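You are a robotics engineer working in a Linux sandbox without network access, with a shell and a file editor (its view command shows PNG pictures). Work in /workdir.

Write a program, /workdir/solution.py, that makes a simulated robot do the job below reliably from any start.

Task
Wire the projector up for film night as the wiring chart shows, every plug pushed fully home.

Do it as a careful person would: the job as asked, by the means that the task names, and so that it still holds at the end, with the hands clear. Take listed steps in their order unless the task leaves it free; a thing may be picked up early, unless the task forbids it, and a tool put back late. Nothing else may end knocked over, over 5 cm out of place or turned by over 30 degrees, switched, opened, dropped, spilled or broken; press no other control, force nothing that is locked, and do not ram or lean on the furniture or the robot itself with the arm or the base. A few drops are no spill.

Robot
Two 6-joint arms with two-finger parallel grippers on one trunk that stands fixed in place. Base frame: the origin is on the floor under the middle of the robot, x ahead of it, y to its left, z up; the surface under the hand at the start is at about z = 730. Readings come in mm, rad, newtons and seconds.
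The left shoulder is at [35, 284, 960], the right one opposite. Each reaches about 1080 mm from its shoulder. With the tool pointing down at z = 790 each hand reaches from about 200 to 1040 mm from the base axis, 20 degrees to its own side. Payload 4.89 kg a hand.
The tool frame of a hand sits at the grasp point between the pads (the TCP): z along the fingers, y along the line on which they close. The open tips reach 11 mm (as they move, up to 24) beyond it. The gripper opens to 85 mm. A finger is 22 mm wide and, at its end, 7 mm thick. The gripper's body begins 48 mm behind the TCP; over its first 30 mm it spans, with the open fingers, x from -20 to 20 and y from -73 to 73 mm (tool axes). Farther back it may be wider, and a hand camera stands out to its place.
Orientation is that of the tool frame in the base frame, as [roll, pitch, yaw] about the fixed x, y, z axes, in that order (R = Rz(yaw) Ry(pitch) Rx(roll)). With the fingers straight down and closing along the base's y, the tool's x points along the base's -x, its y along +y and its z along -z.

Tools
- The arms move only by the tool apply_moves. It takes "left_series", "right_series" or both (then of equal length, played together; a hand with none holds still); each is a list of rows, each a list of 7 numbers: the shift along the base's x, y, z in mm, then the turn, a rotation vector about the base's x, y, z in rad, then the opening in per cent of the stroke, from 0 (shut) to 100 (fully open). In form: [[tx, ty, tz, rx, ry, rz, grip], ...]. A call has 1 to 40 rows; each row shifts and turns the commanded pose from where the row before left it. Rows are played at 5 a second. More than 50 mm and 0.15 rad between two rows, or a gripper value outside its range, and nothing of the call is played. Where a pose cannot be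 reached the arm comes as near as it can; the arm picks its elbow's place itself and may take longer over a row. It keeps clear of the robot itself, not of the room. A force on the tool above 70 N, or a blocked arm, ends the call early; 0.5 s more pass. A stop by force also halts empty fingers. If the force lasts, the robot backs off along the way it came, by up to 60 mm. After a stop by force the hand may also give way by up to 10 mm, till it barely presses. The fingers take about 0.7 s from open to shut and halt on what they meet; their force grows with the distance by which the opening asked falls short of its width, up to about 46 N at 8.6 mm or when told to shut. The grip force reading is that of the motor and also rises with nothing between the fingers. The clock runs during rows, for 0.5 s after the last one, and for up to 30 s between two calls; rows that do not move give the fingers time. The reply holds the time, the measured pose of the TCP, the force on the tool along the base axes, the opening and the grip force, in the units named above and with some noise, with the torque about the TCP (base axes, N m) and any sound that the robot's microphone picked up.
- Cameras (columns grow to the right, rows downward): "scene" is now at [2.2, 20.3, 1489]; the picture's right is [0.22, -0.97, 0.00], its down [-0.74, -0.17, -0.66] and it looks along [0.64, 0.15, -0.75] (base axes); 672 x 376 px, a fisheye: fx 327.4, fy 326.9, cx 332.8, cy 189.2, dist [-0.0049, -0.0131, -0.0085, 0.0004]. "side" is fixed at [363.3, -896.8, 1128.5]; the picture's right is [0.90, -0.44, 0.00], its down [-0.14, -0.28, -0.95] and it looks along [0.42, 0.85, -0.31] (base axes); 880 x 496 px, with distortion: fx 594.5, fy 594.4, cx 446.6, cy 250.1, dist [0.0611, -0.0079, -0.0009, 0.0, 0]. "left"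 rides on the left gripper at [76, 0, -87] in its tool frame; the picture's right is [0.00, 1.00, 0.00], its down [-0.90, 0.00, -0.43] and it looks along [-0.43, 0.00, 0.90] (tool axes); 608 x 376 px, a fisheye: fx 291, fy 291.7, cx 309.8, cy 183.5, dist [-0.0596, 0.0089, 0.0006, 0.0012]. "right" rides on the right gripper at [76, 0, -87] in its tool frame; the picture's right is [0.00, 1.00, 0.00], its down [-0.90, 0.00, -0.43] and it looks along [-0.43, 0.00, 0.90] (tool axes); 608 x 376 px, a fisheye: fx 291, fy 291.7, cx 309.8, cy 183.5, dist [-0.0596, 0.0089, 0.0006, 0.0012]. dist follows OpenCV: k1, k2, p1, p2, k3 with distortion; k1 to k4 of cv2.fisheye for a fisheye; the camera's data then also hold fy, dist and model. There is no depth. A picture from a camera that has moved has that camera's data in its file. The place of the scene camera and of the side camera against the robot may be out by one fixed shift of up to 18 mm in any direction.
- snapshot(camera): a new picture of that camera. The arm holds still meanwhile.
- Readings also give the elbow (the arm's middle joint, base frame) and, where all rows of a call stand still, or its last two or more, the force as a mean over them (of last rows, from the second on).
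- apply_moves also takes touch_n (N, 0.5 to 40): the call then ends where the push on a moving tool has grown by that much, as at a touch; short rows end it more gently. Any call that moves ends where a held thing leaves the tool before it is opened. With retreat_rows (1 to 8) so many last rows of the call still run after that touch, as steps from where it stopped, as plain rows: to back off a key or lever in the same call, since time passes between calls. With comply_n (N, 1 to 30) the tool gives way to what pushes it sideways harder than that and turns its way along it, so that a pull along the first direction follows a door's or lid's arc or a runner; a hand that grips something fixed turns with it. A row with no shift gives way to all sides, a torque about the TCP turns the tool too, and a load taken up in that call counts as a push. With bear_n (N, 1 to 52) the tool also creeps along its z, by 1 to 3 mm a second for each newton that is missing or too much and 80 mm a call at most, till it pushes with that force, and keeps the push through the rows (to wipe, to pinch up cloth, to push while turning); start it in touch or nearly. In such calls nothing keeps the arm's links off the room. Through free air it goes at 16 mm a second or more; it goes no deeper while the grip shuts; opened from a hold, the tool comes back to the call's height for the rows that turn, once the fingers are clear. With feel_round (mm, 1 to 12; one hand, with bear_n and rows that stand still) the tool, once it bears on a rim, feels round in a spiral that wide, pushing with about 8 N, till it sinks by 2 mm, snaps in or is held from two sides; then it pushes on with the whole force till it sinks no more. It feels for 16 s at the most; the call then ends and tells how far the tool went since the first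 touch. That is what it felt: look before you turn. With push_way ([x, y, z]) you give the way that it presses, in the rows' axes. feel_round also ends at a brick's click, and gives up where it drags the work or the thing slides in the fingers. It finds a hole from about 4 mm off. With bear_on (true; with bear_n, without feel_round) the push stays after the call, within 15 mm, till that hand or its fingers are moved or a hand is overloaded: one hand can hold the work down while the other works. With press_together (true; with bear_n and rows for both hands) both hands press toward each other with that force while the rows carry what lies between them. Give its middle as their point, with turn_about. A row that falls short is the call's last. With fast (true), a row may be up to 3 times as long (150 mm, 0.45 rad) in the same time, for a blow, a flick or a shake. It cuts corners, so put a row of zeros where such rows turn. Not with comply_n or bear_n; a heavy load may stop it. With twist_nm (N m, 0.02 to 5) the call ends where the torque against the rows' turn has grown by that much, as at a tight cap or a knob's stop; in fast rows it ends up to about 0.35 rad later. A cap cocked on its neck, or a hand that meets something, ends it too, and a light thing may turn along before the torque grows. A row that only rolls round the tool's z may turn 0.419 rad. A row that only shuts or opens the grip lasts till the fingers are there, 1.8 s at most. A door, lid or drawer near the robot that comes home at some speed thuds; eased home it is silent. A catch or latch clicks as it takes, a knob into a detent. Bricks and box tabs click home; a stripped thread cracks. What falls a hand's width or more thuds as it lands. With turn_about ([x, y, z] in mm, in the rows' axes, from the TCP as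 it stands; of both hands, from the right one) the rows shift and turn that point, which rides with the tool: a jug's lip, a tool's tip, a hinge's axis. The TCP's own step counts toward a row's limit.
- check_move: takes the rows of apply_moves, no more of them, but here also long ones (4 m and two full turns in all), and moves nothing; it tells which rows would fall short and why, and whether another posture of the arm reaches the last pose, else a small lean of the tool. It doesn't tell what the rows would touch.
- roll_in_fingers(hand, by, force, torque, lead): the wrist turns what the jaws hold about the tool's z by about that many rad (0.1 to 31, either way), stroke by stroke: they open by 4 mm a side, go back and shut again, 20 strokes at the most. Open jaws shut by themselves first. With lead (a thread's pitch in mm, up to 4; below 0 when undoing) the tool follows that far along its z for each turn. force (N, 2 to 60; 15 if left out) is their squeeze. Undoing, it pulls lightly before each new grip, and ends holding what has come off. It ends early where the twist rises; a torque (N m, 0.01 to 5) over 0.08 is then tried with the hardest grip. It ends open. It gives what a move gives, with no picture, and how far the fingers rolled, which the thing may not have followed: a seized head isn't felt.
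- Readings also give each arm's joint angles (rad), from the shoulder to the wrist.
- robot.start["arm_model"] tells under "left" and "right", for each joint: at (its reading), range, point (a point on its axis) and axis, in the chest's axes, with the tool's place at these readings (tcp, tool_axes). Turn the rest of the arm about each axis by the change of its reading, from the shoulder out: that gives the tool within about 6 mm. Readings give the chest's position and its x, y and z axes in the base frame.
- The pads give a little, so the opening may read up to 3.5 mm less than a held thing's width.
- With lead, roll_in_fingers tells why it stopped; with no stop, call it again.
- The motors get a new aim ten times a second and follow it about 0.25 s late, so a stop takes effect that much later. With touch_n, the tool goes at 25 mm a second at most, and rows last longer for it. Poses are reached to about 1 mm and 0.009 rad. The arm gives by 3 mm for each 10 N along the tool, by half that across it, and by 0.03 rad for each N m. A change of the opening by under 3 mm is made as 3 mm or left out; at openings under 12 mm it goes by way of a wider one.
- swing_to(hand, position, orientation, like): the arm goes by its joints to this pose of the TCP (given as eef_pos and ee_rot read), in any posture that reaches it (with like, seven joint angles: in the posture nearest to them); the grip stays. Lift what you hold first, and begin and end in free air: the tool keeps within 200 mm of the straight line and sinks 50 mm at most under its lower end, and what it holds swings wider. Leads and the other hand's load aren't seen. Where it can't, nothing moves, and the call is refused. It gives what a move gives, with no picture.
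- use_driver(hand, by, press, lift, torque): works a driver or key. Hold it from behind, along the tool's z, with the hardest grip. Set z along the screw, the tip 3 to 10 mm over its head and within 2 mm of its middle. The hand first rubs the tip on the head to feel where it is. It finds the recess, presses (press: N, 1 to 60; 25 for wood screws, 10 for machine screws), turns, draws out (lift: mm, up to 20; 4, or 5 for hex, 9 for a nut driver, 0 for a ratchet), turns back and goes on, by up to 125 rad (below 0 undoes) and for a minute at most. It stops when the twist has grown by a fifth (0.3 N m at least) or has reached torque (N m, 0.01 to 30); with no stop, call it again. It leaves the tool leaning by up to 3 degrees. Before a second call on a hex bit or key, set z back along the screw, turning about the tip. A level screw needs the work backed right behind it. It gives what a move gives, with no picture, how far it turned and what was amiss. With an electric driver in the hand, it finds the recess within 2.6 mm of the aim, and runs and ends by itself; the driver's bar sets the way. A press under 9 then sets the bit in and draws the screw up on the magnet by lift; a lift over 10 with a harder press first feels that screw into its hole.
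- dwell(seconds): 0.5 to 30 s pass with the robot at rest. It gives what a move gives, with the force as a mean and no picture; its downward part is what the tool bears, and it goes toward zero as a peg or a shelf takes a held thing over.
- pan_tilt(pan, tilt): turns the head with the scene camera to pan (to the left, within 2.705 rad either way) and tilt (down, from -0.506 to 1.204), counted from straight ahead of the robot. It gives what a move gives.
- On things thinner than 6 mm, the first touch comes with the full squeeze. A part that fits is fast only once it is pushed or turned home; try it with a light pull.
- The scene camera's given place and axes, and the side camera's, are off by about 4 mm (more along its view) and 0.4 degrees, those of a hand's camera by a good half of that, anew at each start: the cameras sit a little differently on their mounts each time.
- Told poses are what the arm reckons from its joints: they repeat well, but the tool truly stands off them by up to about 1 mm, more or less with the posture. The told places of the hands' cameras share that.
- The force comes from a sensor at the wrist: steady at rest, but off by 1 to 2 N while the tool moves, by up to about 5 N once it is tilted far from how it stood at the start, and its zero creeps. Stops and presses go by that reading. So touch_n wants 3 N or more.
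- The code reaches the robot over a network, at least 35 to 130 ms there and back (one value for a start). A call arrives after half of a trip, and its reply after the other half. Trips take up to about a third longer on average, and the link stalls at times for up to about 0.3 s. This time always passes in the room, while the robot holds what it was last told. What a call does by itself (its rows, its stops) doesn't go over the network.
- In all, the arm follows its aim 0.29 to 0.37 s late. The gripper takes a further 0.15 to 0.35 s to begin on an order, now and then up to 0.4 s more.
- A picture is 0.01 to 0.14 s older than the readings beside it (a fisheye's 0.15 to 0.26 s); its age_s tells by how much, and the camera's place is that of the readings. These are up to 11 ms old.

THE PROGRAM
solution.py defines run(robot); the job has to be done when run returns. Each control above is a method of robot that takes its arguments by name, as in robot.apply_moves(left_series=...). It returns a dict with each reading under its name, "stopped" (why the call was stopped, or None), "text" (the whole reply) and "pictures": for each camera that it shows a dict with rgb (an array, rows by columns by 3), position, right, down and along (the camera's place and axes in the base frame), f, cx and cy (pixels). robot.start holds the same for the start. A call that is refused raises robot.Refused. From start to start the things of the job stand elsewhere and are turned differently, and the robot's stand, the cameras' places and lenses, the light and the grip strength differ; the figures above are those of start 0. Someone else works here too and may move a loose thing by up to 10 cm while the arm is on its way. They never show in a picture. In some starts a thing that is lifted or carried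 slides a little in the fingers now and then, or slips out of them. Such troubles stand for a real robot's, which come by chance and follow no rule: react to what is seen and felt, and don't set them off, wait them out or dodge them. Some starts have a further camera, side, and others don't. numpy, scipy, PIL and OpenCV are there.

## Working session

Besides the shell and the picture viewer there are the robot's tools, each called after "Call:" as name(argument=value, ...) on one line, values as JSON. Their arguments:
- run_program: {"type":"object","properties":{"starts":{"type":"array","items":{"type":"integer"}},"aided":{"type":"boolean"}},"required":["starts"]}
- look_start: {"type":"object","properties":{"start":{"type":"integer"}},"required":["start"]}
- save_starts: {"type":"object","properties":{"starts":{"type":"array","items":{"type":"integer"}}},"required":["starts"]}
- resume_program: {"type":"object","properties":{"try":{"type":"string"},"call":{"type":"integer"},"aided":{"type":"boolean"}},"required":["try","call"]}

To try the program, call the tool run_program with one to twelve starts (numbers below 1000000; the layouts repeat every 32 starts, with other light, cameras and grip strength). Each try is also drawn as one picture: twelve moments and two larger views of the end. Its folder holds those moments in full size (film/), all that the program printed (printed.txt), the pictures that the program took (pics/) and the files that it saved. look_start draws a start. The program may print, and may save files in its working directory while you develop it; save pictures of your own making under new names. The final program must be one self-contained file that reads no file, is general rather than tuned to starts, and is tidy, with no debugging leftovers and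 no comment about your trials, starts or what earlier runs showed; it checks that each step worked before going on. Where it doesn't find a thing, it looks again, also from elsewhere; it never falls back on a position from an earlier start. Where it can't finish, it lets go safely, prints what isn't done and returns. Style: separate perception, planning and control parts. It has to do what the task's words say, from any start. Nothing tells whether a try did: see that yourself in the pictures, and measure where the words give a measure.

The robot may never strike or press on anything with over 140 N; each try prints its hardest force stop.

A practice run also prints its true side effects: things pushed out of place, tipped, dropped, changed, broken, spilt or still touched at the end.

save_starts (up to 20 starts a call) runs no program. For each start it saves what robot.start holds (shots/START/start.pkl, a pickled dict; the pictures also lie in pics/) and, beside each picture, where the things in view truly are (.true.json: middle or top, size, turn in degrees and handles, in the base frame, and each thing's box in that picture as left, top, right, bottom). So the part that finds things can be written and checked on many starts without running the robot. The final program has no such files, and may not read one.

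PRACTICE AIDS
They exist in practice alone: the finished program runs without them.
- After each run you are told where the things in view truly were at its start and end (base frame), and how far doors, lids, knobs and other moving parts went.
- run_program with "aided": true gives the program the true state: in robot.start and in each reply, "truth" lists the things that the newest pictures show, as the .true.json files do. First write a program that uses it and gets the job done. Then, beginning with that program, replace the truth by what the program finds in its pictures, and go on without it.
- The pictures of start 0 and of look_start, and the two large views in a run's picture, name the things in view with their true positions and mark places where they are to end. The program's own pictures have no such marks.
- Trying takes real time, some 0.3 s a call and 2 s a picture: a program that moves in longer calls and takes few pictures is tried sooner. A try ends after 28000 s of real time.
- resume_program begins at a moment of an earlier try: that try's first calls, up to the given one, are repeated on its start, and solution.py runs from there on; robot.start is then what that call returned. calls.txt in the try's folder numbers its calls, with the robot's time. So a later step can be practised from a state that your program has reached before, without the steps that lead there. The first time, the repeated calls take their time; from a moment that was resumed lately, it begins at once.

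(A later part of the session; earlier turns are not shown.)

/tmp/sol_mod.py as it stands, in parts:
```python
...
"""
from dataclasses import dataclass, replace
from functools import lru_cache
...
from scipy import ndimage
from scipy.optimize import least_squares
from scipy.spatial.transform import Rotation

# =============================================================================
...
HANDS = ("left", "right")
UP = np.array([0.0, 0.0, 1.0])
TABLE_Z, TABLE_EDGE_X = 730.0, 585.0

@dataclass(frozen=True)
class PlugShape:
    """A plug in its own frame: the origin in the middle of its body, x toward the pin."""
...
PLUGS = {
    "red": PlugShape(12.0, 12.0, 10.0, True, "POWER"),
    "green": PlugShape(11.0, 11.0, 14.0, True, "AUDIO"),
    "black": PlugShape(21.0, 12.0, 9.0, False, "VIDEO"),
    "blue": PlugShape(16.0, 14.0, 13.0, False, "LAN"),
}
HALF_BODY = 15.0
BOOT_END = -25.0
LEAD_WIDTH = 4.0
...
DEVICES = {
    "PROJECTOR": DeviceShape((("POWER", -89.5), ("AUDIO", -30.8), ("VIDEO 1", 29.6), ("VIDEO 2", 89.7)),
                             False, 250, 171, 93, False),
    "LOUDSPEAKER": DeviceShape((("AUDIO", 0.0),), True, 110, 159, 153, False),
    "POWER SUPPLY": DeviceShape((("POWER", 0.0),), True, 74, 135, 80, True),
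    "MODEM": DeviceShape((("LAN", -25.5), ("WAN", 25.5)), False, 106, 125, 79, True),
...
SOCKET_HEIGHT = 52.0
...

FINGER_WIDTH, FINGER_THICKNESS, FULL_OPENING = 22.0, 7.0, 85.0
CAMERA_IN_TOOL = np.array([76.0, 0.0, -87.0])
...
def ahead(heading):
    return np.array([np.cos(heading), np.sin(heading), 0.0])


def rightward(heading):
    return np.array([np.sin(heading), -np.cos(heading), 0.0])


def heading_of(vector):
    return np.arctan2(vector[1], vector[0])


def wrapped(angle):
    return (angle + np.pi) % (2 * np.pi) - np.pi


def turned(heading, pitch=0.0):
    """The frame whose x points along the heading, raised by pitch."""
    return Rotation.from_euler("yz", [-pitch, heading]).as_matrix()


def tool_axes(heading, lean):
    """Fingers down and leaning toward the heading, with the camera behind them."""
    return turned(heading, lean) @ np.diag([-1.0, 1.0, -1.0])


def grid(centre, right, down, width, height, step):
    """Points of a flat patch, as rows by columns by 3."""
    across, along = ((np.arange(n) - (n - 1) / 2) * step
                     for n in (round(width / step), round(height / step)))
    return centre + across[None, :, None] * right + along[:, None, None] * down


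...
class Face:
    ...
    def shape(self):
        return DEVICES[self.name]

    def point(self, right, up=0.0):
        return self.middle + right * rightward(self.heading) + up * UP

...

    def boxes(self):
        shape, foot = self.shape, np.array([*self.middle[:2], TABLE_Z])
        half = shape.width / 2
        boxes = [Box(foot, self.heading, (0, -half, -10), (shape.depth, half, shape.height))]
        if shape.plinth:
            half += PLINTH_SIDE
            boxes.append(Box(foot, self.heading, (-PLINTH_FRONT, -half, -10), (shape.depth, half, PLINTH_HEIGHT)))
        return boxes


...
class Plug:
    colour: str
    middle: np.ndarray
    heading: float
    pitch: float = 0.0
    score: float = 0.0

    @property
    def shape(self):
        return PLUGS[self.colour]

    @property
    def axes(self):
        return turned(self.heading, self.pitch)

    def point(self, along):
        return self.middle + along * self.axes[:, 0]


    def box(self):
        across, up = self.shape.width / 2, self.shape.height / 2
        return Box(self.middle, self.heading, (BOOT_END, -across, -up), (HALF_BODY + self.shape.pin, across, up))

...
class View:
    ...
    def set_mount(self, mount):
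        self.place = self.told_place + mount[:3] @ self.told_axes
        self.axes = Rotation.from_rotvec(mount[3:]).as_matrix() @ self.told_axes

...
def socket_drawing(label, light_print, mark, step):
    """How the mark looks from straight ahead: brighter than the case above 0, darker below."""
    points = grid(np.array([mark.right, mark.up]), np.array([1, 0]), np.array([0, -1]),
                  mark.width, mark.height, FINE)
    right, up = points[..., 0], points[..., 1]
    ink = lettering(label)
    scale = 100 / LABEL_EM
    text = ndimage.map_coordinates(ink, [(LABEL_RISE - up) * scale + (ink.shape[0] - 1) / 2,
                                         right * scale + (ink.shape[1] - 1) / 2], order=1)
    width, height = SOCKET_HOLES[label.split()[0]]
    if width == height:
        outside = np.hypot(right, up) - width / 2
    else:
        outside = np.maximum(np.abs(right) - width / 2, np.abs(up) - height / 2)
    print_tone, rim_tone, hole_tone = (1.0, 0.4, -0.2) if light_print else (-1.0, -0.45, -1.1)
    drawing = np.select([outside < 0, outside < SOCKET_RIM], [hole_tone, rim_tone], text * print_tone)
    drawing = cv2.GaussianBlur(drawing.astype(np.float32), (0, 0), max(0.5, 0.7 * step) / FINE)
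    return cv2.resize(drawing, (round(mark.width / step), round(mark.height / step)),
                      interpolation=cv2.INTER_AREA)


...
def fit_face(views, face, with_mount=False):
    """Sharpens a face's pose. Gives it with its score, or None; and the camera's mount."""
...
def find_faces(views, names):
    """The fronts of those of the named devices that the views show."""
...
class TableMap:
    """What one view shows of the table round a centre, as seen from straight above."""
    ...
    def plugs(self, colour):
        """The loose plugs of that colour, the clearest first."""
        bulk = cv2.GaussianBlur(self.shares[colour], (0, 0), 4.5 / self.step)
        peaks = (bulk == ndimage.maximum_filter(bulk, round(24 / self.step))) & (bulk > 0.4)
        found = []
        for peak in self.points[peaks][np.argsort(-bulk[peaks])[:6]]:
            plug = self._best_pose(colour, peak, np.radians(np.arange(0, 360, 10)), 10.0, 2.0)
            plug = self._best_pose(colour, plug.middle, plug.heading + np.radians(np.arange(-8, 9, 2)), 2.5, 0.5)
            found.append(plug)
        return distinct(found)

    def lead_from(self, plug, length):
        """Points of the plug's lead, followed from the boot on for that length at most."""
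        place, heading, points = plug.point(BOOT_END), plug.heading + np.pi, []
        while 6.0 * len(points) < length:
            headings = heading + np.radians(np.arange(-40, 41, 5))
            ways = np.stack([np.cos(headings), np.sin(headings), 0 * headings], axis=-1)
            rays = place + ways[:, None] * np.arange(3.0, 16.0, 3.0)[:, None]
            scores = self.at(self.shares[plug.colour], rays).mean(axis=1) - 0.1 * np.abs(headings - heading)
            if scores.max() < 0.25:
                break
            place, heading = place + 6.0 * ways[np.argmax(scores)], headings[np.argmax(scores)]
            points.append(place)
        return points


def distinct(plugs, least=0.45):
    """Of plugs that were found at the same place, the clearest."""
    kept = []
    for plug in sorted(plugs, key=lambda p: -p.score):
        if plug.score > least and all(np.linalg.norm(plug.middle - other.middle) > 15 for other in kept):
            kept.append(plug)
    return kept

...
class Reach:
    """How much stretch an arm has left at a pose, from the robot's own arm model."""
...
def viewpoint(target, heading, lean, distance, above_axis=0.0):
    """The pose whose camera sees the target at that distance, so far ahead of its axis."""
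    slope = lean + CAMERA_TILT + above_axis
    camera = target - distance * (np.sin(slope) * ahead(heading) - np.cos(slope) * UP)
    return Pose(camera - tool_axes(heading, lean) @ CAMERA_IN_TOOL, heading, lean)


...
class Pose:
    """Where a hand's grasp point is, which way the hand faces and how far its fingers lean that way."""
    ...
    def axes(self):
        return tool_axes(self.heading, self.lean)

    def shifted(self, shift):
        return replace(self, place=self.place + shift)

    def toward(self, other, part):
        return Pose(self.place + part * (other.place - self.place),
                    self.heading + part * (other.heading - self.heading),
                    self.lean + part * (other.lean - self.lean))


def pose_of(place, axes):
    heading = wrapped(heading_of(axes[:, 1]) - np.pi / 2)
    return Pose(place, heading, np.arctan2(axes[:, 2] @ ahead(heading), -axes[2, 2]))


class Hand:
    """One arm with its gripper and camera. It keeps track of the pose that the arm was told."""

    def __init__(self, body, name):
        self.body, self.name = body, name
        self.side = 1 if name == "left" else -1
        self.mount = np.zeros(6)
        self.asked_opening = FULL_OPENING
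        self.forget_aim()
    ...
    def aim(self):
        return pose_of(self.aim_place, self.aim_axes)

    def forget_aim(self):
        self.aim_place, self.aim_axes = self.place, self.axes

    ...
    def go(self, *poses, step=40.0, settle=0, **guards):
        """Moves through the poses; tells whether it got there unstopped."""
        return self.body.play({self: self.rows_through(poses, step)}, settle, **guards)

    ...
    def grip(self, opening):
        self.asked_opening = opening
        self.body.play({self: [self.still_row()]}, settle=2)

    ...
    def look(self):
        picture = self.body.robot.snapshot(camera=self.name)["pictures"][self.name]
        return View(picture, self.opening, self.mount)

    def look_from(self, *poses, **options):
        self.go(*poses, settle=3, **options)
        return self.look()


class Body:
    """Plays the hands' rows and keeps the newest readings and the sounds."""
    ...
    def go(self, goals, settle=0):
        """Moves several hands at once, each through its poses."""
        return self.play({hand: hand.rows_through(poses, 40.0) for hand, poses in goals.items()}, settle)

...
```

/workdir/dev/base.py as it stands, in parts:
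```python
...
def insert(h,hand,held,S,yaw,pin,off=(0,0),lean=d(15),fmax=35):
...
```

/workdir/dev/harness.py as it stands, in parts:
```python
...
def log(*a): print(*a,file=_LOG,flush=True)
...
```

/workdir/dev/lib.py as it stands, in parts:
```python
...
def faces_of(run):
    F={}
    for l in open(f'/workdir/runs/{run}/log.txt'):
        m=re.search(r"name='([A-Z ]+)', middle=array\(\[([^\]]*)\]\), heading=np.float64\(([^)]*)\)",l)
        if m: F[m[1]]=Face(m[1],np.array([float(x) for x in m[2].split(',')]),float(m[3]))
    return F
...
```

```bash
cd /workdir; python - <<'E'
s=open('parts/70_control.py').read()
a=s.index('@dataclass(frozen=True)\nclass Pose'); b=s.index('class Hand:')
pose=s[a:b]
s=s[:a]+s[b:]
open('parts/70_control.py','w').write(s)
m=open('parts/10_model.py').read()
m=m.replace('@dataclass(frozen=True)\nclass Box:',pose+'@dataclass(frozen=True)\nclass Box:')
m=m.replace('from scipy.optimize import least_squares\n','from scipy.optimize import least_squares\nfrom scipy.spatial import cKDTree\n')
m=m.replace('FINGER_WIDTH, FINGER_THICKNESS, FULL_OPENING = 22.0, 7.0, 85.0','FINGER_WIDTH, FINGER_THICKNESS, FINGER_REACH, FULL_OPENING = 22.0, 7.0, 24.0, 85.0')
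m=m.replace('''    pitch: float = 0.0
    score: float = 0.0
''','''    pitch: float = 0.0
    score: float = 0.0
    lead: tuple = ()
''')
m=m.replace('''    def boxes(self):''','''    def seated(self, label, colour, depth_left=0.0):
        """The plug in that socket, with so much of its way still to go."""
        return Plug(colour, self.socket(label) - (HALF_BODY + depth_left) * ahead(self.heading), self.heading)

    def boxes(self):''')
open('parts/10_model.py','w').write(m)
p=open('parts/40_plugs.py').read()
p=p.replace('''            found.append(plug)
''','''            found.append(replace(plug, lead=tuple(self.lead_from(plug, 150.0))))
''')
p=p.replace('''    def lead_from(self''','''    def covered(self, colour):
        """The places that things of that colour cover."""
        return self.points[self.shares[colour] > 0.5][:, :2]

    def lead_from(self''')
p=p.replace('least=0.45','least=0.5')
open('parts/40_plugs.py','w').write(p)
E
cat > parts/60_grasps.py <<'E'

# =============================================================================
# Planning: room for the gripper, grasps and paths
# =============================================================================

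SPARE_REACH = 12.0
TRAVEL_Z = 950.0
HOVER = 80.0


@lru_cache(maxsize=None)
def gripper_hull(opening):
    """Points on the gripper's and its camera's outside, in the tool frame."""
    spread = opening / 2
    sections = np.array([(FINGER_REACH, 11, spread + 7.5), (0, 11, spread + 9), (-10, 16, spread + 15),
                         (-24, 20, spread + 32), (-48, 20, 0.45 * spread + 54), (-66, 20, 0.22 * spread + 64),
                         (-78, 20, 0.22 * spread + 64), (-90, 38, 45), (-150, 40, 42), (-200, 48, 48)])
    points = []
    for z in np.r_[FINGER_REACH:-90:-6, -90:-200:-12]:
        x, y = (np.interp(-z, -sections[:, 0], sections[:, k]) for k in (1, 2))
        corner = 0.75 if z < -85 else 1.0
        points += [(x * i, y * j, z) if 0 in (i, j) else (corner * x * i, corner * y * j, z)
                   for i in (-1, 0, 1) for j in (-1, 0, 1)]
    points += [(x, y, z) for x in (50, 75, 100) for y in (-24, 0, 24) for z in (-115, -72)]
    return np.array(points, float)


def room_at(pose, opening, boxes, load=()):
    """How far the gripper, with the points of its load, stays from the boxes."""
    points = pose.place + np.vstack([gripper_hull(round(opening)), *load]) @ pose.axes.T
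    return min(box.distance(points).min() for box in boxes)


def room_along(poses, opening, boxes, load=()):
    return min(room_at(start.toward(end, part), opening, boxes, load)
               for start, end in zip(poses, poses[1:]) for part in np.linspace(0.04, 1, 25))


def path_between(start, goal, opening, boxes, load=()):
    """Poses that lead to the goal: straight if there is room, else farther out or higher up."""
    def raised(pose, z, back):
        return pose.shifted(np.array([-back, 0.0, max(0.0, z - pose.place[2])]))

    paths = [[goal]] + [[raised(start, z, back), raised(goal, z, back), goal]
                        for z, back in ((0, 40), (870, 0), (870, 50), (TRAVEL_Z, 0))]
    enough = min(12.0, room_at(start, opening, boxes, load) - 1, room_at(goal, opening, boxes, load) - 1)
    return next((path for path in paths if room_along([start] + path, opening, boxes, load) >= enough), paths[-1])


@dataclass(frozen=True)
class Grasp:
    """A pinch at a spot of a plug or of its lead, with the fingertips so high above the table."""
    hand: str
    plug: Plug
    pose: Pose
    opening: float
    height: float
    style: tuple
    cost: float

    @property
    def hover(self):
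        return self.pose.shifted(HOVER * UP)

    @property
    def for_plugging(self):
        return self.style[0] == "straight"


def pinch_pose(spot, heading, lean, height=0.0):
    """The pose whose pads close on the spot, with their lowest corner so high above the table."""
    rise = max(spot[2] - TABLE_Z - height, 1.5)
    slope = max(np.tan(lean), 1e-3)
    middle = (min(rise / slope, FINGER_WIDTH * np.cos(lean)) - rise * slope) / 2
    corner = np.array([*spot[:2], TABLE_Z + height]) - middle * ahead(heading)
    return Pose(corner - tool_axes(heading, lean) @ [FINGER_WIDTH / 2, 0, FINGER_REACH], heading, lean)


def straight_pinch(plug, lean):
    return pinch_pose(plug.point(-3.0), plug.heading, lean)


class Clutter:
    """The places on the table that other things than a given plug and its own stretch of lead cover."""

    def __init__(self, maps, plug):
        own = cKDTree([point[:2] for point in [plug.point(x) for x in range(-28, 30, 3)] + list(plug.lead)])
        places = [np.zeros((1, 2))]
        for table in maps:
            for colour in PLUGS:
                covered = table.covered(colour)
                if len(covered) and colour in (plug.colour, "black"):
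                    margin = plug.shape.width / 2 + (5.0 if colour == plug.colour else 2.0)
                    covered = covered[own.query(covered)[0] > margin]
                places.append(covered)
        self.places = np.vstack(places)
        self.tree = cKDTree(self.places)

    def count(self, spot, heading, half_length, half_width):
        near = self.places[self.tree.query_ball_point(spot[:2], np.hypot(half_length, half_width))]
        local = (near - spot[:2]) @ turned(heading)[:2, :2]
        return int(np.all(np.abs(local) < [half_length, half_width], axis=1).sum())

    def room_round(self, plug):
        return self.tree.query([plug.point(x)[:2] for x in range(-30, 25, 9)])[0].min()


class GraspPlanner:
    """Chooses how to take a plug: straight for plugging in, or anyhow to lay it down elsewhere."""

    PLUGGING_LEANS = np.radians([15.0, 25.0])

    def __init__(self, reaches, boxes):
        self.reaches, self.boxes = reaches, boxes

    def fits(self, hand, pose, opening, room=5.0):
        above = pose.shifted(HOVER * UP)
        return (min(self.reaches[hand].spare(pose), self.reaches[hand].spare(above)) > SPARE_REACH
                and all(room_at(pose.toward(above, part), opening, self.boxes) > room for part in (0, 0.3, 0.6)))

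    def ways_to_plug(self, seat):
        """The hands and leans with which a plug can be pushed into its seat."""
        return [(hand, lean) for lean in self.PLUGGING_LEANS for hand in HANDS
                if self.reaches[hand].spare(self.plugging_pose(seat, lean)) > SPARE_REACH + 8]

    @staticmethod
    def plugging_pose(seat, lean):
        lying = replace(seat, middle=np.array([*seat.middle[:2], TABLE_Z + seat.shape.height / 2]))
        return straight_pinch(lying, lean).shifted(seat.middle - lying.middle)

    def straight_grasps(self, plug, seat, clutter):
        opening = plug.shape.width + 10.0
        crowded = clutter.count(plug.point(-3.0), plug.heading, 14.0, opening / 2 + FINGER_THICKNESS + 1.5) > 4
        for hand, lean in self.ways_to_plug(seat):
            pose = straight_pinch(plug, lean)
            if self.fits(hand, pose, opening):
                spare = self.reaches[hand].spare(self.plugging_pose(seat, lean))
                cost = 4 * (lean - self.PLUGGING_LEANS[0]) - min(spare, 100) / 400 + 9 * crowded
                yield Grasp(hand, plug, pose, opening, 0.0, ("straight", hand, lean), cost)

    def shifting_grasps(self, plug, clutter):
        spots = [(plug.middle, plug.heading, plug.shape.width, 0.0)]
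        for k in range(2, len(plug.lead) - 1, 3):
            spot = np.array([*plug.lead[k][:2], TABLE_Z + LEAD_WIDTH / 2])
            spots.append((spot, heading_of(plug.lead[k - 1] - plug.lead[k + 1]), LEAD_WIDTH, 6.0 * k - BOOT_END))
        for spot, heading, width, back in spots:
            covered = clutter.count(spot, heading, 14.0, width / 2 - 1) > 4
            for skew, lean in ((0, 5), (0, 15), (180, 5), (25, 20), (-25, 20), (45, 30), (-45, 30)):
                turn = np.radians(skew)
                opening = width / abs(np.cos(turn)) + FINGER_WIDTH * abs(np.tan(turn)) + 10.0
                crowded = clutter.count(spot, heading + turn, 14.0, opening / 2 + FINGER_THICKNESS + 1.5) > 4
                high = crowded and lean <= 5 and not back
                height = LEAD_WIDTH + 0.3 if high else 0.0
                pose = pinch_pose(spot, wrapped(heading + turn), np.radians(0 if high else lean), height)
                cost = (2 + (1 + back / 100 if back else 0) + abs(np.sin(turn)) + 0.3 * (skew == 180)
                        + 5 * covered + (0.8 if high else 5 * crowded))
                for hand in HANDS:
                    if self.fits(hand, pose, opening, room=4.0):
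                        comfort = min(self.reaches[hand].spare(pose), 150) / 600
                        yield Grasp(hand, plug, pose, opening, height, ("shift", back, skew), cost - comfort)

    def best_grasp(self, plug, seat, clutter, failures):
        """The cheapest grasp; those in a style that has failed cost more."""
        def priced(grasps):
            return [replace(g, cost=g.cost + 1.5 * failures[plug.colour, g.style]) for g in grasps]

        grasps = priced(self.straight_grasps(plug, seat, clutter))
        if min((g.cost for g in grasps), default=np.inf) > 2:
            grasps += priced(self.shifting_grasps(plug, clutter))
        return min(grasps, key=lambda g: g.cost, default=None)

    def resting_pose(self, hand, holding, plug, seat, clutter, other_end):
        """Where the hand, which holds the plug at the given pose, can lay it down free to be taken straight."""
        options = []
        for shift in grid(np.zeros(3), ahead(0.0), rightward(0.0), 340, 460, 20.0).reshape(-1, 3):
            middle = np.array([*plug.middle[:2], TABLE_Z + plug.shape.height / 2]) + shift
            if middle[0] < TABLE_EDGE_X + 50:
                continue
            stretch = 0.0 if other_end is None else (np.linalg.norm(middle - other_end)
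                                                     - np.linalg.norm(plug.middle - other_end))
            for turn in np.radians([0, -30, 30, -60, 60, -90, 90]):
                lying = replace(plug, middle=middle, heading=wrapped(plug.heading + turn))
                cost = (np.linalg.norm(shift) / 100 + 0.8 * abs(turn) + max(0.0, stretch) / 10
                        + 2 * max(0.0, abs(lying.heading) - 1.8))
                options.append((cost, turn, lying))
        best = None
        ways = self.ways_to_plug(seat)
        for cost, turn, lying in sorted(options, key=lambda option: option[0]):
            if best and cost > best[0]:
                break
            cost += max(0.0, lying.shape.width / 2 + 26 - clutter.room_round(lying)) / 4
            if best and cost > best[0]:
                continue
            place = lying.middle + turned(turn) @ (holding.place - plug.middle)
            pose = Pose(np.array([*place[:2], holding.place[2]]), holding.heading + turn, holding.lean)
            if (any(self.fits(taker, straight_pinch(lying, lean), 30, room=25.0) for taker, lean in ways)
                    and self.fits(hand, pose, 40, room=8.0)):
                best = cost, pose
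        return best[1] if best else None
E
cat > parts/80_job.py <<'E'

# =============================================================================
# The job
# =============================================================================

WIRING = {"red": (("POWER SUPPLY", "POWER"), ("PROJECTOR", "POWER")),
          "green": (("LOUDSPEAKER", "AUDIO"), ("PROJECTOR", "AUDIO")),
          "black": (("MEDIA PLAYER", "VIDEO"), ("PROJECTOR", "VIDEO 2")),
          "blue": (("MODEM", "LAN"), ("MEDIA PLAYER", "LAN"))}


def facing_ahead(x, y, z, lean_degrees=0.0):
    return Pose(np.array([x, y, z], float), 0.0, np.radians(lean_degrees))


class Job:

    def __init__(self, robot):
        self.body = Body(robot)
        self.hands = {hand.name: hand for hand in self.body.hands}
        self.reaches = {name: Reach(robot.start, name) for name in HANDS}
        self.faces, self.wiring, self.seated = {}, WIRING, {}
        self.maps = []
        self.failures = Counter()

    # ---- what is known

    def seat(self, socket, colour):
        return self.faces[socket[0]].seated(socket[1], colour)

    def seated_plugs(self):
        return [self.seat(socket, colour) for socket, colour in self.seated.items()]

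    def boxes(self):
        return [box for face in self.faces.values() for box in face.boxes()] + [p.box() for p in self.seated_plugs()]

    def planner(self):
        return GraspPlanner(self.reaches, self.boxes())

    def table_map(self, view, centre, radius, step):
        return TableMap(view, list(self.faces.values()), self.seated_plugs(), centre, radius, step)

    # ---- moving about

    @staticmethod
    def parking(hand):
        return facing_ahead(540, 600 * hand.side, 1000)

    def path(self, hand, goal, load=()):
        if not self.faces:
            return [goal]
        return path_between(hand.aim, goal, max(hand.opening, hand.asked_opening), self.boxes(), load)

    def bring(self, hand, goal, settle=3):
        """Moves the empty hand to the goal, and the other one out of its way."""
        other = self.body.other(hand)
        paths = {other: self.path(other, self.parking(other)), hand: self.path(hand, goal)}
        return self.body.go(paths, settle)

    def within_reach(self, hand, pose):
        while self.reaches[hand.name].spare(pose) < SPARE_REACH + 5:
            pose = pose.shifted(np.array([-7.0, 7.0 * hand.side, 0.0]))
        return pose

    def nearer_hand(self, place):
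        return self.hands["left" if place[1] > 0 else "right"]

    # ---- looking

    def find_devices(self):
        left, right = self.hands.values()
        views = []
        for left_y, right_y in ((280, -150), (80, -370)):
            self.body.go({left: [facing_ahead(730, left_y, 920, 42)], right: [facing_ahead(730, right_y, 920, 42)]}, 3)
            views += [left.look(), right.look()]
        self.faces = find_faces(views, list(DEVICES))
        self.first_views = views

    def calibrate(self, hand):
        face, views = self.faces["PROJECTOR"], []
        for heading, lean, distance, aside in ((0, 45, 230, 0), (-38, 35, 230, -3), (-38, 5, 230, 0), (0, 0, 210, 0),
                                               (38, 5, 230, 0), (38, 35, 230, -3), (0, 30, 170, 8), (0, 15, 230, -15)):
            pose = viewpoint(face.point(-50 * hand.side, 10), face.heading + np.radians(heading),
                             np.radians(lean), distance, np.radians(aside))
            self.bring(hand, self.within_reach(hand, pose))
            views.append(hand.look())
        fitted, mount = fit_face(views, face, with_mount=True)
        log(hand.name, fitted, mount[:3], np.degrees(mount[3:]))  # DEV
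        hand.mount, self.faces["PROJECTOR"] = mount, fitted
        for view in self.first_views[hand.side < 0::2]:
            view.set_mount(mount)

    def survey(self):
        """Looks over the table; gives the loose plugs."""
        left, right = self.hands.values()
        middle = self.faces["PROJECTOR"].middle[1]
        poses = [facing_ahead(685, middle + aside, 957, 10) for aside in (345, 0, -360)]
        for hand in (left, right):
            hand.asked_opening = FULL_OPENING
        self.body.go({left: self.path(left, poses[0]), right: self.path(right, poses[2])}, 3)
        views = [left.look(), right.look()]
        hand = self.nearer_hand(poses[1].place)
        self.bring(hand, poses[1])
        views.append(hand.look())
        for name, face in self.faces.items():
            fitted, _ = fit_face(views, face)
            log('  refit', name, fitted and (fitted.middle - face.middle, round(np.degrees(fitted.heading - face.heading), 1), round(fitted.score, 2)))  # DEV
        self.maps = [self.table_map(view, np.array([780.0, view.place[1]]), 310, 1.25) for view in views]
        plugs = []
        for colour, sockets in self.wiring.items():
            missing = sum(socket not in self.seated for socket in sockets)
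            plugs += distinct([plug for table in self.maps for plug in table.plugs(colour)])[:missing]
        log('survey', [(p.colour, p.middle[:2], round(np.degrees(p.heading)), round(p.score, 2)) for p in plugs])  # DEV
        return plugs

    # ---- choosing

    def socket_for(self, plug, plugs):
        free = [socket for socket in self.wiring[plug.colour] if socket not in self.seated]
        free.sort(key=lambda socket: self.seat(socket, plug.colour).middle[1])
        twins = [other for other in plugs if other.colour == plug.colour and other is not plug]
        on_left = plug.middle[1] > twins[0].middle[1] if twins else plug.heading > 0
        return free[-1] if on_left else free[0]

    def other_end(self, plug, plugs):
        ends = [other for other in plugs + self.seated_plugs() if other.colour == plug.colour and other is not plug]
        return ends[0].middle if ends else None

    def next_grasp(self, plugs):
        planner, options = self.planner(), []
        for plug in plugs:
            socket = self.socket_for(plug, plugs)
            grasp = planner.best_grasp(plug, self.seat(socket, plug.colour), Clutter(self.maps, plug), self.failures)
            log('  option', plug.colour, plug.middle[:2], socket, grasp and (grasp.hand, grasp.style, round(grasp.cost, 2)))  # DEV
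            if grasp:
                gap = min(box.distance(plug.middle) for box in self.boxes())
                urgency = 10 * (gap < 70) + 1.0 * (plug.colour in self.seated.values()) + plug.middle[0] / 300
                options.append((grasp.cost - urgency, grasp, socket))
        return min(options, key=lambda option: option[0])[1:] if options else (None, None)

    # ---- taking a plug

    def confirm(self, grasp, socket):
        """Looks at the plug from close by, till the grasp that is best for it starts from there."""
        for _ in range(3):
            hand, plug = self.hands[grasp.hand], grasp.plug
            hand.asked_opening = grasp.opening
            self.bring(hand, grasp.hover)
            table = self.table_map(hand.look(), plug.middle, 170, 0.8)
            near = [p for p in table.plugs(plug.colour) if np.linalg.norm(p.middle - plug.middle) < 40]
            log('  close', [(p.middle[:2], round(np.degrees(p.heading)), round(p.score, 2)) for p in near], true_plug(self, plug))  # DEV
            if not near:
                return None
            better = self.planner().best_grasp(near[0], self.seat(socket, plug.colour), Clutter([table], near[0]),
                                               self.failures)
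            if better is None:
                return None
            log('  grasp', better.hand, better.style, round(better.cost, 2), better.height)  # DEV
            if better.hand == grasp.hand and np.linalg.norm(better.pose.place - grasp.pose.place) < 40:
                return better
            grasp = better
        return None

    def take(self, grasp):
        hand = self.hands[grasp.hand]
        hand.asked_opening = grasp.opening
        hand.go(grasp.hover)
        hand.go(grasp.pose.shifted(16 * UP), step=20, settle=2)
        if grasp.height:
            hand.go(grasp.pose, step=1.5, touch_n=4)
        else:
            hand.go(grasp.pose.shifted(4 * UP), step=2.5, touch_n=4) and hand.go(grasp.pose.shifted(-3 * UP), step=0.8, touch_n=4)
            log('  touched', round(hand.place[2] - grasp.pose.place[2], 2), hand.force)  # DEV
            hand.forget_aim()
            hand.shift(0.7 * UP, settle=2)
        hand.grip(0.0)
        log('  gripped', hand.opening, hand.place - grasp.pose.place)  # DEV
        return hand.opening > 2.0

    def lay_down(self, hand, holding, plug, seat, clutter, other_end):
        pose = self.planner().resting_pose(hand.name, holding, plug, seat, clutter, other_end) or holding
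        log('  rest', pose.place, round(np.degrees(pose.heading)))  # DEV
        hand.go(hand.aim.shifted(30 * UP), step=10)
        hand.go(*self.path(hand, pose.shifted(30 * UP)), step=15)
        hand.go(pose.shifted(1.0 * UP), step=3, touch_n=4)
        self.let_go(hand)

    def let_go(self, hand):
        hand.grip(hand.opening + 12)
        hand.shift(-50 * hand.axes[:, 2], step=12)

    # ---- plugging in

    def measure_socket(self, hand, socket, load):
        face, views = self.faces[socket[0]], []
        for aside in (40 * hand.side, -40 * hand.side):
            place = face.socket(socket[1]) - 75 * ahead(face.heading) + 75 * UP + aside * rightward(face.heading)
            pose = self.within_reach(hand, Pose(place, face.heading, np.radians(40)))
            hand.go(*self.path(hand, pose, load), step=15, settle=3)
            views.append(hand.look())
        fitted, _ = fit_face(views, face)
        log('  socket', fitted and (fitted.socket(socket[1]), fitted.middle - face.middle, round(np.degrees(fitted.heading), 1), round(fitted.score, 2)))  # DEV
        if fitted:
            self.faces[socket[0]] = fitted

    def plug_in(self, hand, grasp, socket):
        plug = grasp.plug
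        held = hand.axes.T @ (plug.middle - hand.place) * [1, 0, 1]
        lean = pose_of(hand.place, hand.axes).lean
        load = [held + hand.axes.T @ plug.axes[:, 0] * x for x in (0, 15, 15 + plug.shape.pin)]
        hand.look()
        hand.go(hand.aim.shifted(35 * UP), step=10)
        self.measure_socket(hand, socket, load)
        face = self.faces[socket[0]]
        into = ahead(face.heading)

        def at(left, right=0.0, up=0.0):
            seat = face.seated(socket[1], plug.colour, left)
            middle = np.array([*seat.middle[:2], TABLE_Z + SOCKET_HEIGHT]) + right * rightward(face.heading) + up * UP
            return Pose(middle - tool_axes(face.heading, lean) @ held, face.heading, lean)

        def state():
            off = (hand.place + hand.axes @ held - face.seated(socket[1], plug.colour).middle) @ turned(face.heading)
            off[2] += face.middle[2] - TABLE_Z - SOCKET_HEIGHT
            return off, hand.force @ turned(face.heading)

        pin = plug.shape.pin
        hand.look_from(at(80), step=15)
        if hand.opening < 5:
            return False
        hand.look_from(at(pin + 8), step=15)
        self.body.sounds.clear()
        for right, up in [(0, 0)] + [(r * np.sin(a), r * np.cos(a)) for r in (1.6, 3.2) for a in np.arange(6) * np.pi / 3]:
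            hand.go(at(pin + 4, right, up), settle=2)
            hand.go(at(pin + 4, right, up), settle=2)
            zero = state()[1]
            log('  TRY', plug.colour, socket, hand.name, round(right, 1), round(up, 1))  # DEV
            for k in range(30):
                hand.shift(1.0 * into, settle=2)
                off, force = state()
                force = force - zero
                log('    in', off + [pin, 0, 0], force, self.body.sounds)  # DEV
                if self.body.sounds or force[0] < -50 or off[0] > 3 or (force[0] < -11 and off[0] + pin < 2.5):
                    break
            if off[0] + pin >= 2.5:
                break
        else:
            return False
        hand.look()
        hand.shift(force[0] * 0.15 * into, settle=2)
        log('  RESULT', plug.colour, socket, hand.name, *state(), self.body.sounds)  # DEV
        self.let_go(hand)
        hand.look_from(hand.aim.shifted(30 * UP))
        return True

    def run(self):
        self.find_devices()
        for hand in self.hands.values():
            self.calibrate(hand)
        for name, face in self.faces.items():
            if name != "PROJECTOR":
                self.faces[name] = fit_face(self.first_views, face)[0] or face
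        for _ in range(18):
            if len(self.seated) == 8:
                break
            plugs = self.survey()
            grasp, socket = self.next_grasp(plugs)
            if grasp is None:
                break
            log('CHOSEN', grasp.plug.colour, socket, grasp.hand, grasp.style)  # DEV
            other_end = self.other_end(grasp.plug, plugs)
            clutter = Clutter(self.maps, grasp.plug)
            confirmed = self.confirm(grasp, socket)
            self.failures[grasp.plug.colour, (confirmed or grasp).style] += 1
            if not confirmed:
                continue
            grasp = confirmed
            hand, seat = self.hands[grasp.hand], self.seat(socket, grasp.plug.colour)
            if not self.take(grasp):
                self.let_go(hand)
            elif not grasp.for_plugging or abs(hand.opening - grasp.plug.shape.width) > 1.5:
                self.lay_down(hand, grasp.pose, grasp.plug, seat, clutter, other_end)
            elif self.plug_in(hand, grasp, socket):
                self.seated[socket] = grasp.plug.colour
                self.failures.clear()
            else:
                hand.shift(-60 * ahead(seat.heading), step=10)
                self.lay_down(hand, grasp.pose, grasp.plug, seat, clutter, other_end)
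        self.survey()
        self.body.go({hand: self.path(hand, self.parking(hand)) for hand in self.hands.values()})
        print("seated", len(self.seated))


def run(robot):
    Job(robot).run()
E
sed -i 's/^from dataclasses import dataclass, replace/from collections import Counter\nfrom dataclasses import dataclass, replace/' parts/10_model.py
cat >> dev/harness.py <<'E'
def true_plug(job,plug):
    out=[]
    for t in job.body.robot.truth or []:
        if t['name']==plug.colour+' plug':
            h=np.radians(t['yaw']+90); m=np.array(t['centre'])-ahead(h)*(max(t['size'])/2-25)
            if np.linalg.norm(m-plug.middle)<60: out.append(('TRUE',m,round(np.degrees(wrapped(h))),t['tilt']))
    return out
E
cat > dev/build.sh <<'E'
#!/bin/bash
# dev build: with harness; "final": without the DEV lines
cd /workdir
if [ "$1" = final ]; then cat parts/*.py | grep -v '# DEV' > solution.py
else cat parts/*.py $1 dev/harness.py > solution.py; fi
python -m py_compile solution.py && wc -l solution.py
E
chmod +x dev/build.sh; dev/build.sh
cat > /tmp/t2.py <<'E'
import sys,time; sys.path.insert(0,'/workdir/dev')
from lib import *
import sol_mod
sol_mod.log=print
st=pickle.load(open('shots/0/start.pkl','rb'))
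class R: start=st
for s in (5,19,21,23,28,30):
    J=Job(R); J.faces=faces_of(f'008_start{s}')
    vs=[view(f'008_start{s}',k) for k in (0,1)]
    t0=time.time()
    J.maps=[J.table_map(v,np.array([780.0,v.place[1]]),310,1.25) for v in vs]
    plugs=[p for c in PLUGS for p in distinct([p for t in J.maps for p in t.plugs(c)])[:2]]
    t1=time.time(); g,so=J.next_grasp(plugs); t2=time.time()
    r=J.planner().resting_pose(g.hand,g.pose,g.plug,J.seat(so,g.plug.colour),Clutter(J.maps,g.plug),J.other_end(g.plug,plugs))
    print(s,'->',g.plug.colour,g.pose.place,round(np.degrees(g.pose.heading)),'rest',r and (r.place,round(np.degrees(r.heading))),'times %.1f %.1f %.1f'%(t1-t0,t2-t1,time.time()-t2))
E
python /tmp/t2.py | sed 's/np.float64//g'
```

```text
1292 solution.py
  option red [769.5  297.75] ('POWER SUPPLY', 'POWER') ('left', ('shift', 0.0, 0), (1.75))
  option red [802.5  -92.25] ('PROJECTOR', 'POWER') ('left', ('shift', 37.0, 25), (3.58))
  option green [ 708.5 -315.2] ('PROJECTOR', 'AUDIO') ('right', ('straight', 'right', (0.2617993877991494)), (-0.25))
  option green [857.  193.5] ('LOUDSPEAKER', 'AUDIO') ('left', ('shift', 37.0, -25), (3.54))
  option black [ 744.  -419.2] ('MEDIA PLAYER', 'VIDEO') ('right', ('straight', 'right', (0.2617993877991494)), (-0.25))
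  option black [738.5  70.5] ('PROJECTOR', 'VIDEO 2') ('right', ('straight', 'right', (0.2617993877991494)), (-0.25))
  option blue [ 626.5  -438.95] ('MEDIA PLAYER', 'LAN') ('right', ('shift', 0.0, 0), (2.55))
  option blue [656.25 -27.5 ] ('MODEM', 'LAN') ('left', ('shift', 0.0, 0), (2.55))
5 -> green [836.15 155.66 756.31] 32 rest (array([716.15, 155.66, 756.31]), 32) times 0.9 0.6 0.1
  option red [790.75 281.65] ('POWER SUPPLY', 'POWER') ('left', ('straight', 'left', (0.2617993877991494)), (-0.25))
  option red [ 796.75 -119.75] ('PROJECTOR', 'POWER') ('right', ('shift', 0.0, 0), (2.58))
  option green [ 800.25 -259.5 ] ('PROJECTOR', 'AUDIO') ('right', ('straight', 'right', (0.2617993877991494)), (-0.16))
  option green [739.25 278.65] ('LOUDSPEAKER', 'AUDIO') ('left', ('straight', 'left', (0.2617993877991494)), (-0.25))
  option black [ 836.75 -438.5 ] ('MEDIA PLAYER', 'VIDEO') ('right', ('shift', 37.0, 45), (3.83))
  option black [842.5   53.15] ('PROJECTOR', 'VIDEO 2') ('right', ('shift', 37.0, -45), (8.83))
  option blue [625.5  175.15] ('MODEM', 'LAN') ('left', ('shift', 0.0, 0), (2.55))
  option blue [ 712.5  -226.75] ('MEDIA PLAYER', 'LAN') ('right', ('straight', 'right', (0.2617993877991494)), (-0.25))
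19 -> black [ 833.98 -393.11  756.28] -42 rest (array([ 773.98, -373.11,  756.28]), -42) times 0.7 0.4 0.1
  option red [798.25 190.1 ] ('POWER SUPPLY', 'POWER') ('left', ('shift', 0.0, -45), (2.46))
  option red [ 813.25 -219.1 ] ('PROJECTOR', 'POWER') ('right', ('shift', 0.0, 25), (2.17))
  option green [ 678.75 -443.35] ('PROJECTOR', 'AUDIO') ('right', ('straight', 'right', (0.2617993877991494)), (-0.25))
  option green [755.   91.6] ('LOUDSPEAKER', 'AUDIO') ('left', ('straight', 'left', (0.2617993877991494)), (-0.25))
  option black [ 773.75 -450.6 ] ('MEDIA PLAYER', 'VIDEO') ('right', ('straight', 'right', (0.2617993877991494)), (-0.25))
  option black [656.25  16.35] ('PROJECTOR', 'VIDEO 2') ('right', ('straight', 'right', (0.2617993877991494)), (-0.25))
  option blue [ 665.25 -218.1 ] ('MODEM', 'LAN') ('right', ('shift', 0.0, 0), (2.55))
  option blue [ 791.5 -613.6] ('MEDIA PLAYER', 'LAN') ('right', ('straight', 'right', (0.2617993877991494)), (-0.25))
21 -> red [ 810.97 -214.63  756.31] -63 rest (array([ 770.97, -194.63,  756.31]), -63) times 0.8 0.4 0.1
  option red [ 729.5 -104.6] ('PROJECTOR', 'POWER') ('right', ('shift', 0.0, 0), (2.55))
  option red [763.25 295.8 ] ('POWER SUPPLY', 'POWER') ('left', ('straight', 'left', (0.2617993877991494)), (-0.25))
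  option green [ 779.75 -280.6 ] ('PROJECTOR', 'AUDIO') ('right', ('straight', 'right', (0.2617993877991494)), (-0.09))
  option green [818.75 252.05] ('LOUDSPEAKER', 'AUDIO') ('left', ('straight', 'left', (0.2617993877991494)), (-0.25))
  option black [ 890.5 -249.6] ('MEDIA PLAYER', 'VIDEO') None
  option black [870.5 236.8] ('PROJECTOR', 'VIDEO 2') ('left', ('shift', 0.0, -45), (2.47))
  option blue [ 702.5  -354.35] ('MEDIA PLAYER', 'LAN') ('right', ('straight', 'right', (0.2617993877991494)), (-0.25))
  option blue [712.    51.55] ('MODEM', 'LAN') ('right', ('straight', 'right', (0.2617993877991494)), (-0.25))
23 -> black [866.76 232.19 756.28] 51 rest (array([706.76, 192.19, 756.28]), 51) times 0.8 0.2 0.1
  option red [672.  180.3] ('POWER SUPPLY', 'POWER') ('left', ('shift', 0.0, 0), (1.75))
  option red [ 811.25 -207.45] ('PROJECTOR', 'POWER') ('left', ('straight', 'left', (0.4363323129985824)), (0.45))
  option green [842.25 -97.7 ] ('PROJECTOR', 'AUDIO') ('right', ('straight', 'right', (0.4363323129985824)), (0.45))
  option green [706.75 381.3 ] ('LOUDSPEAKER', 'AUDIO') ('left', ('straight', 'left', (0.2617993877991494)), (-0.25))
  option black [ 741.5  -464.45] ('MEDIA PLAYER', 'VIDEO') ('right', ('straight', 'right', (0.2617993877991494)), (-0.25))
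  option black [772.5  31.8] ('PROJECTOR', 'VIDEO 2') ('right', ('straight', 'right', (0.2617993877991494)), (-0.25))
  option blue [ 696.25 -446.95] ('MEDIA PLAYER', 'LAN') ('right', ('straight', 'right', (0.2617993877991494)), (-0.25))
  option blue [650.5  -40.45] ('MODEM', 'LAN') ('left', ('shift', 0.0, 0), (2.55))
28 -> green [835.95 -93.12 756.4 ] -36 rest (array([ 715.95, -113.12,  756.4 ]), -36) times 1.0 0.5 0.3
  option red [873.75 -35.15] ('POWER SUPPLY', 'POWER') None
  option green [808.75 360.35] ('LOUDSPEAKER', 'AUDIO') ('left', ('straight', 'left', (0.2617993877991494)), (-0.25))
  option green [ 835.25 -173.1 ] ('PROJECTOR', 'AUDIO') ('right', ('straight', 'right', (0.2617993877991494)), (-0.06))
  option black [893.5  265.35] ('PROJECTOR', 'VIDEO 2') ('left', ('shift', 73.0, 180), (3.92))
  option black [888.   -48.65] ('MEDIA PLAYER', 'VIDEO') ('right', ('shift', 37.0, -45), (3.84))
  option blue [ 723.25 -399.85] ('MEDIA PLAYER', 'LAN') ('right', ('straight', 'right', (0.2617993877991494)), (-0.25))
  option blue [777.5  12.6] ('MODEM', 'LAN') ('right', ('straight', 'right', (0.2617993877991494)), (-0.23))
30 -> black [883.74 -93.98 756.28] 40 rest (array([723.74, -33.98, 756.28]), 40) times 0.8 0.1 0.1
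```

```bash
cd /workdir; dev/build.sh
```

```text
1292 solution.py
```

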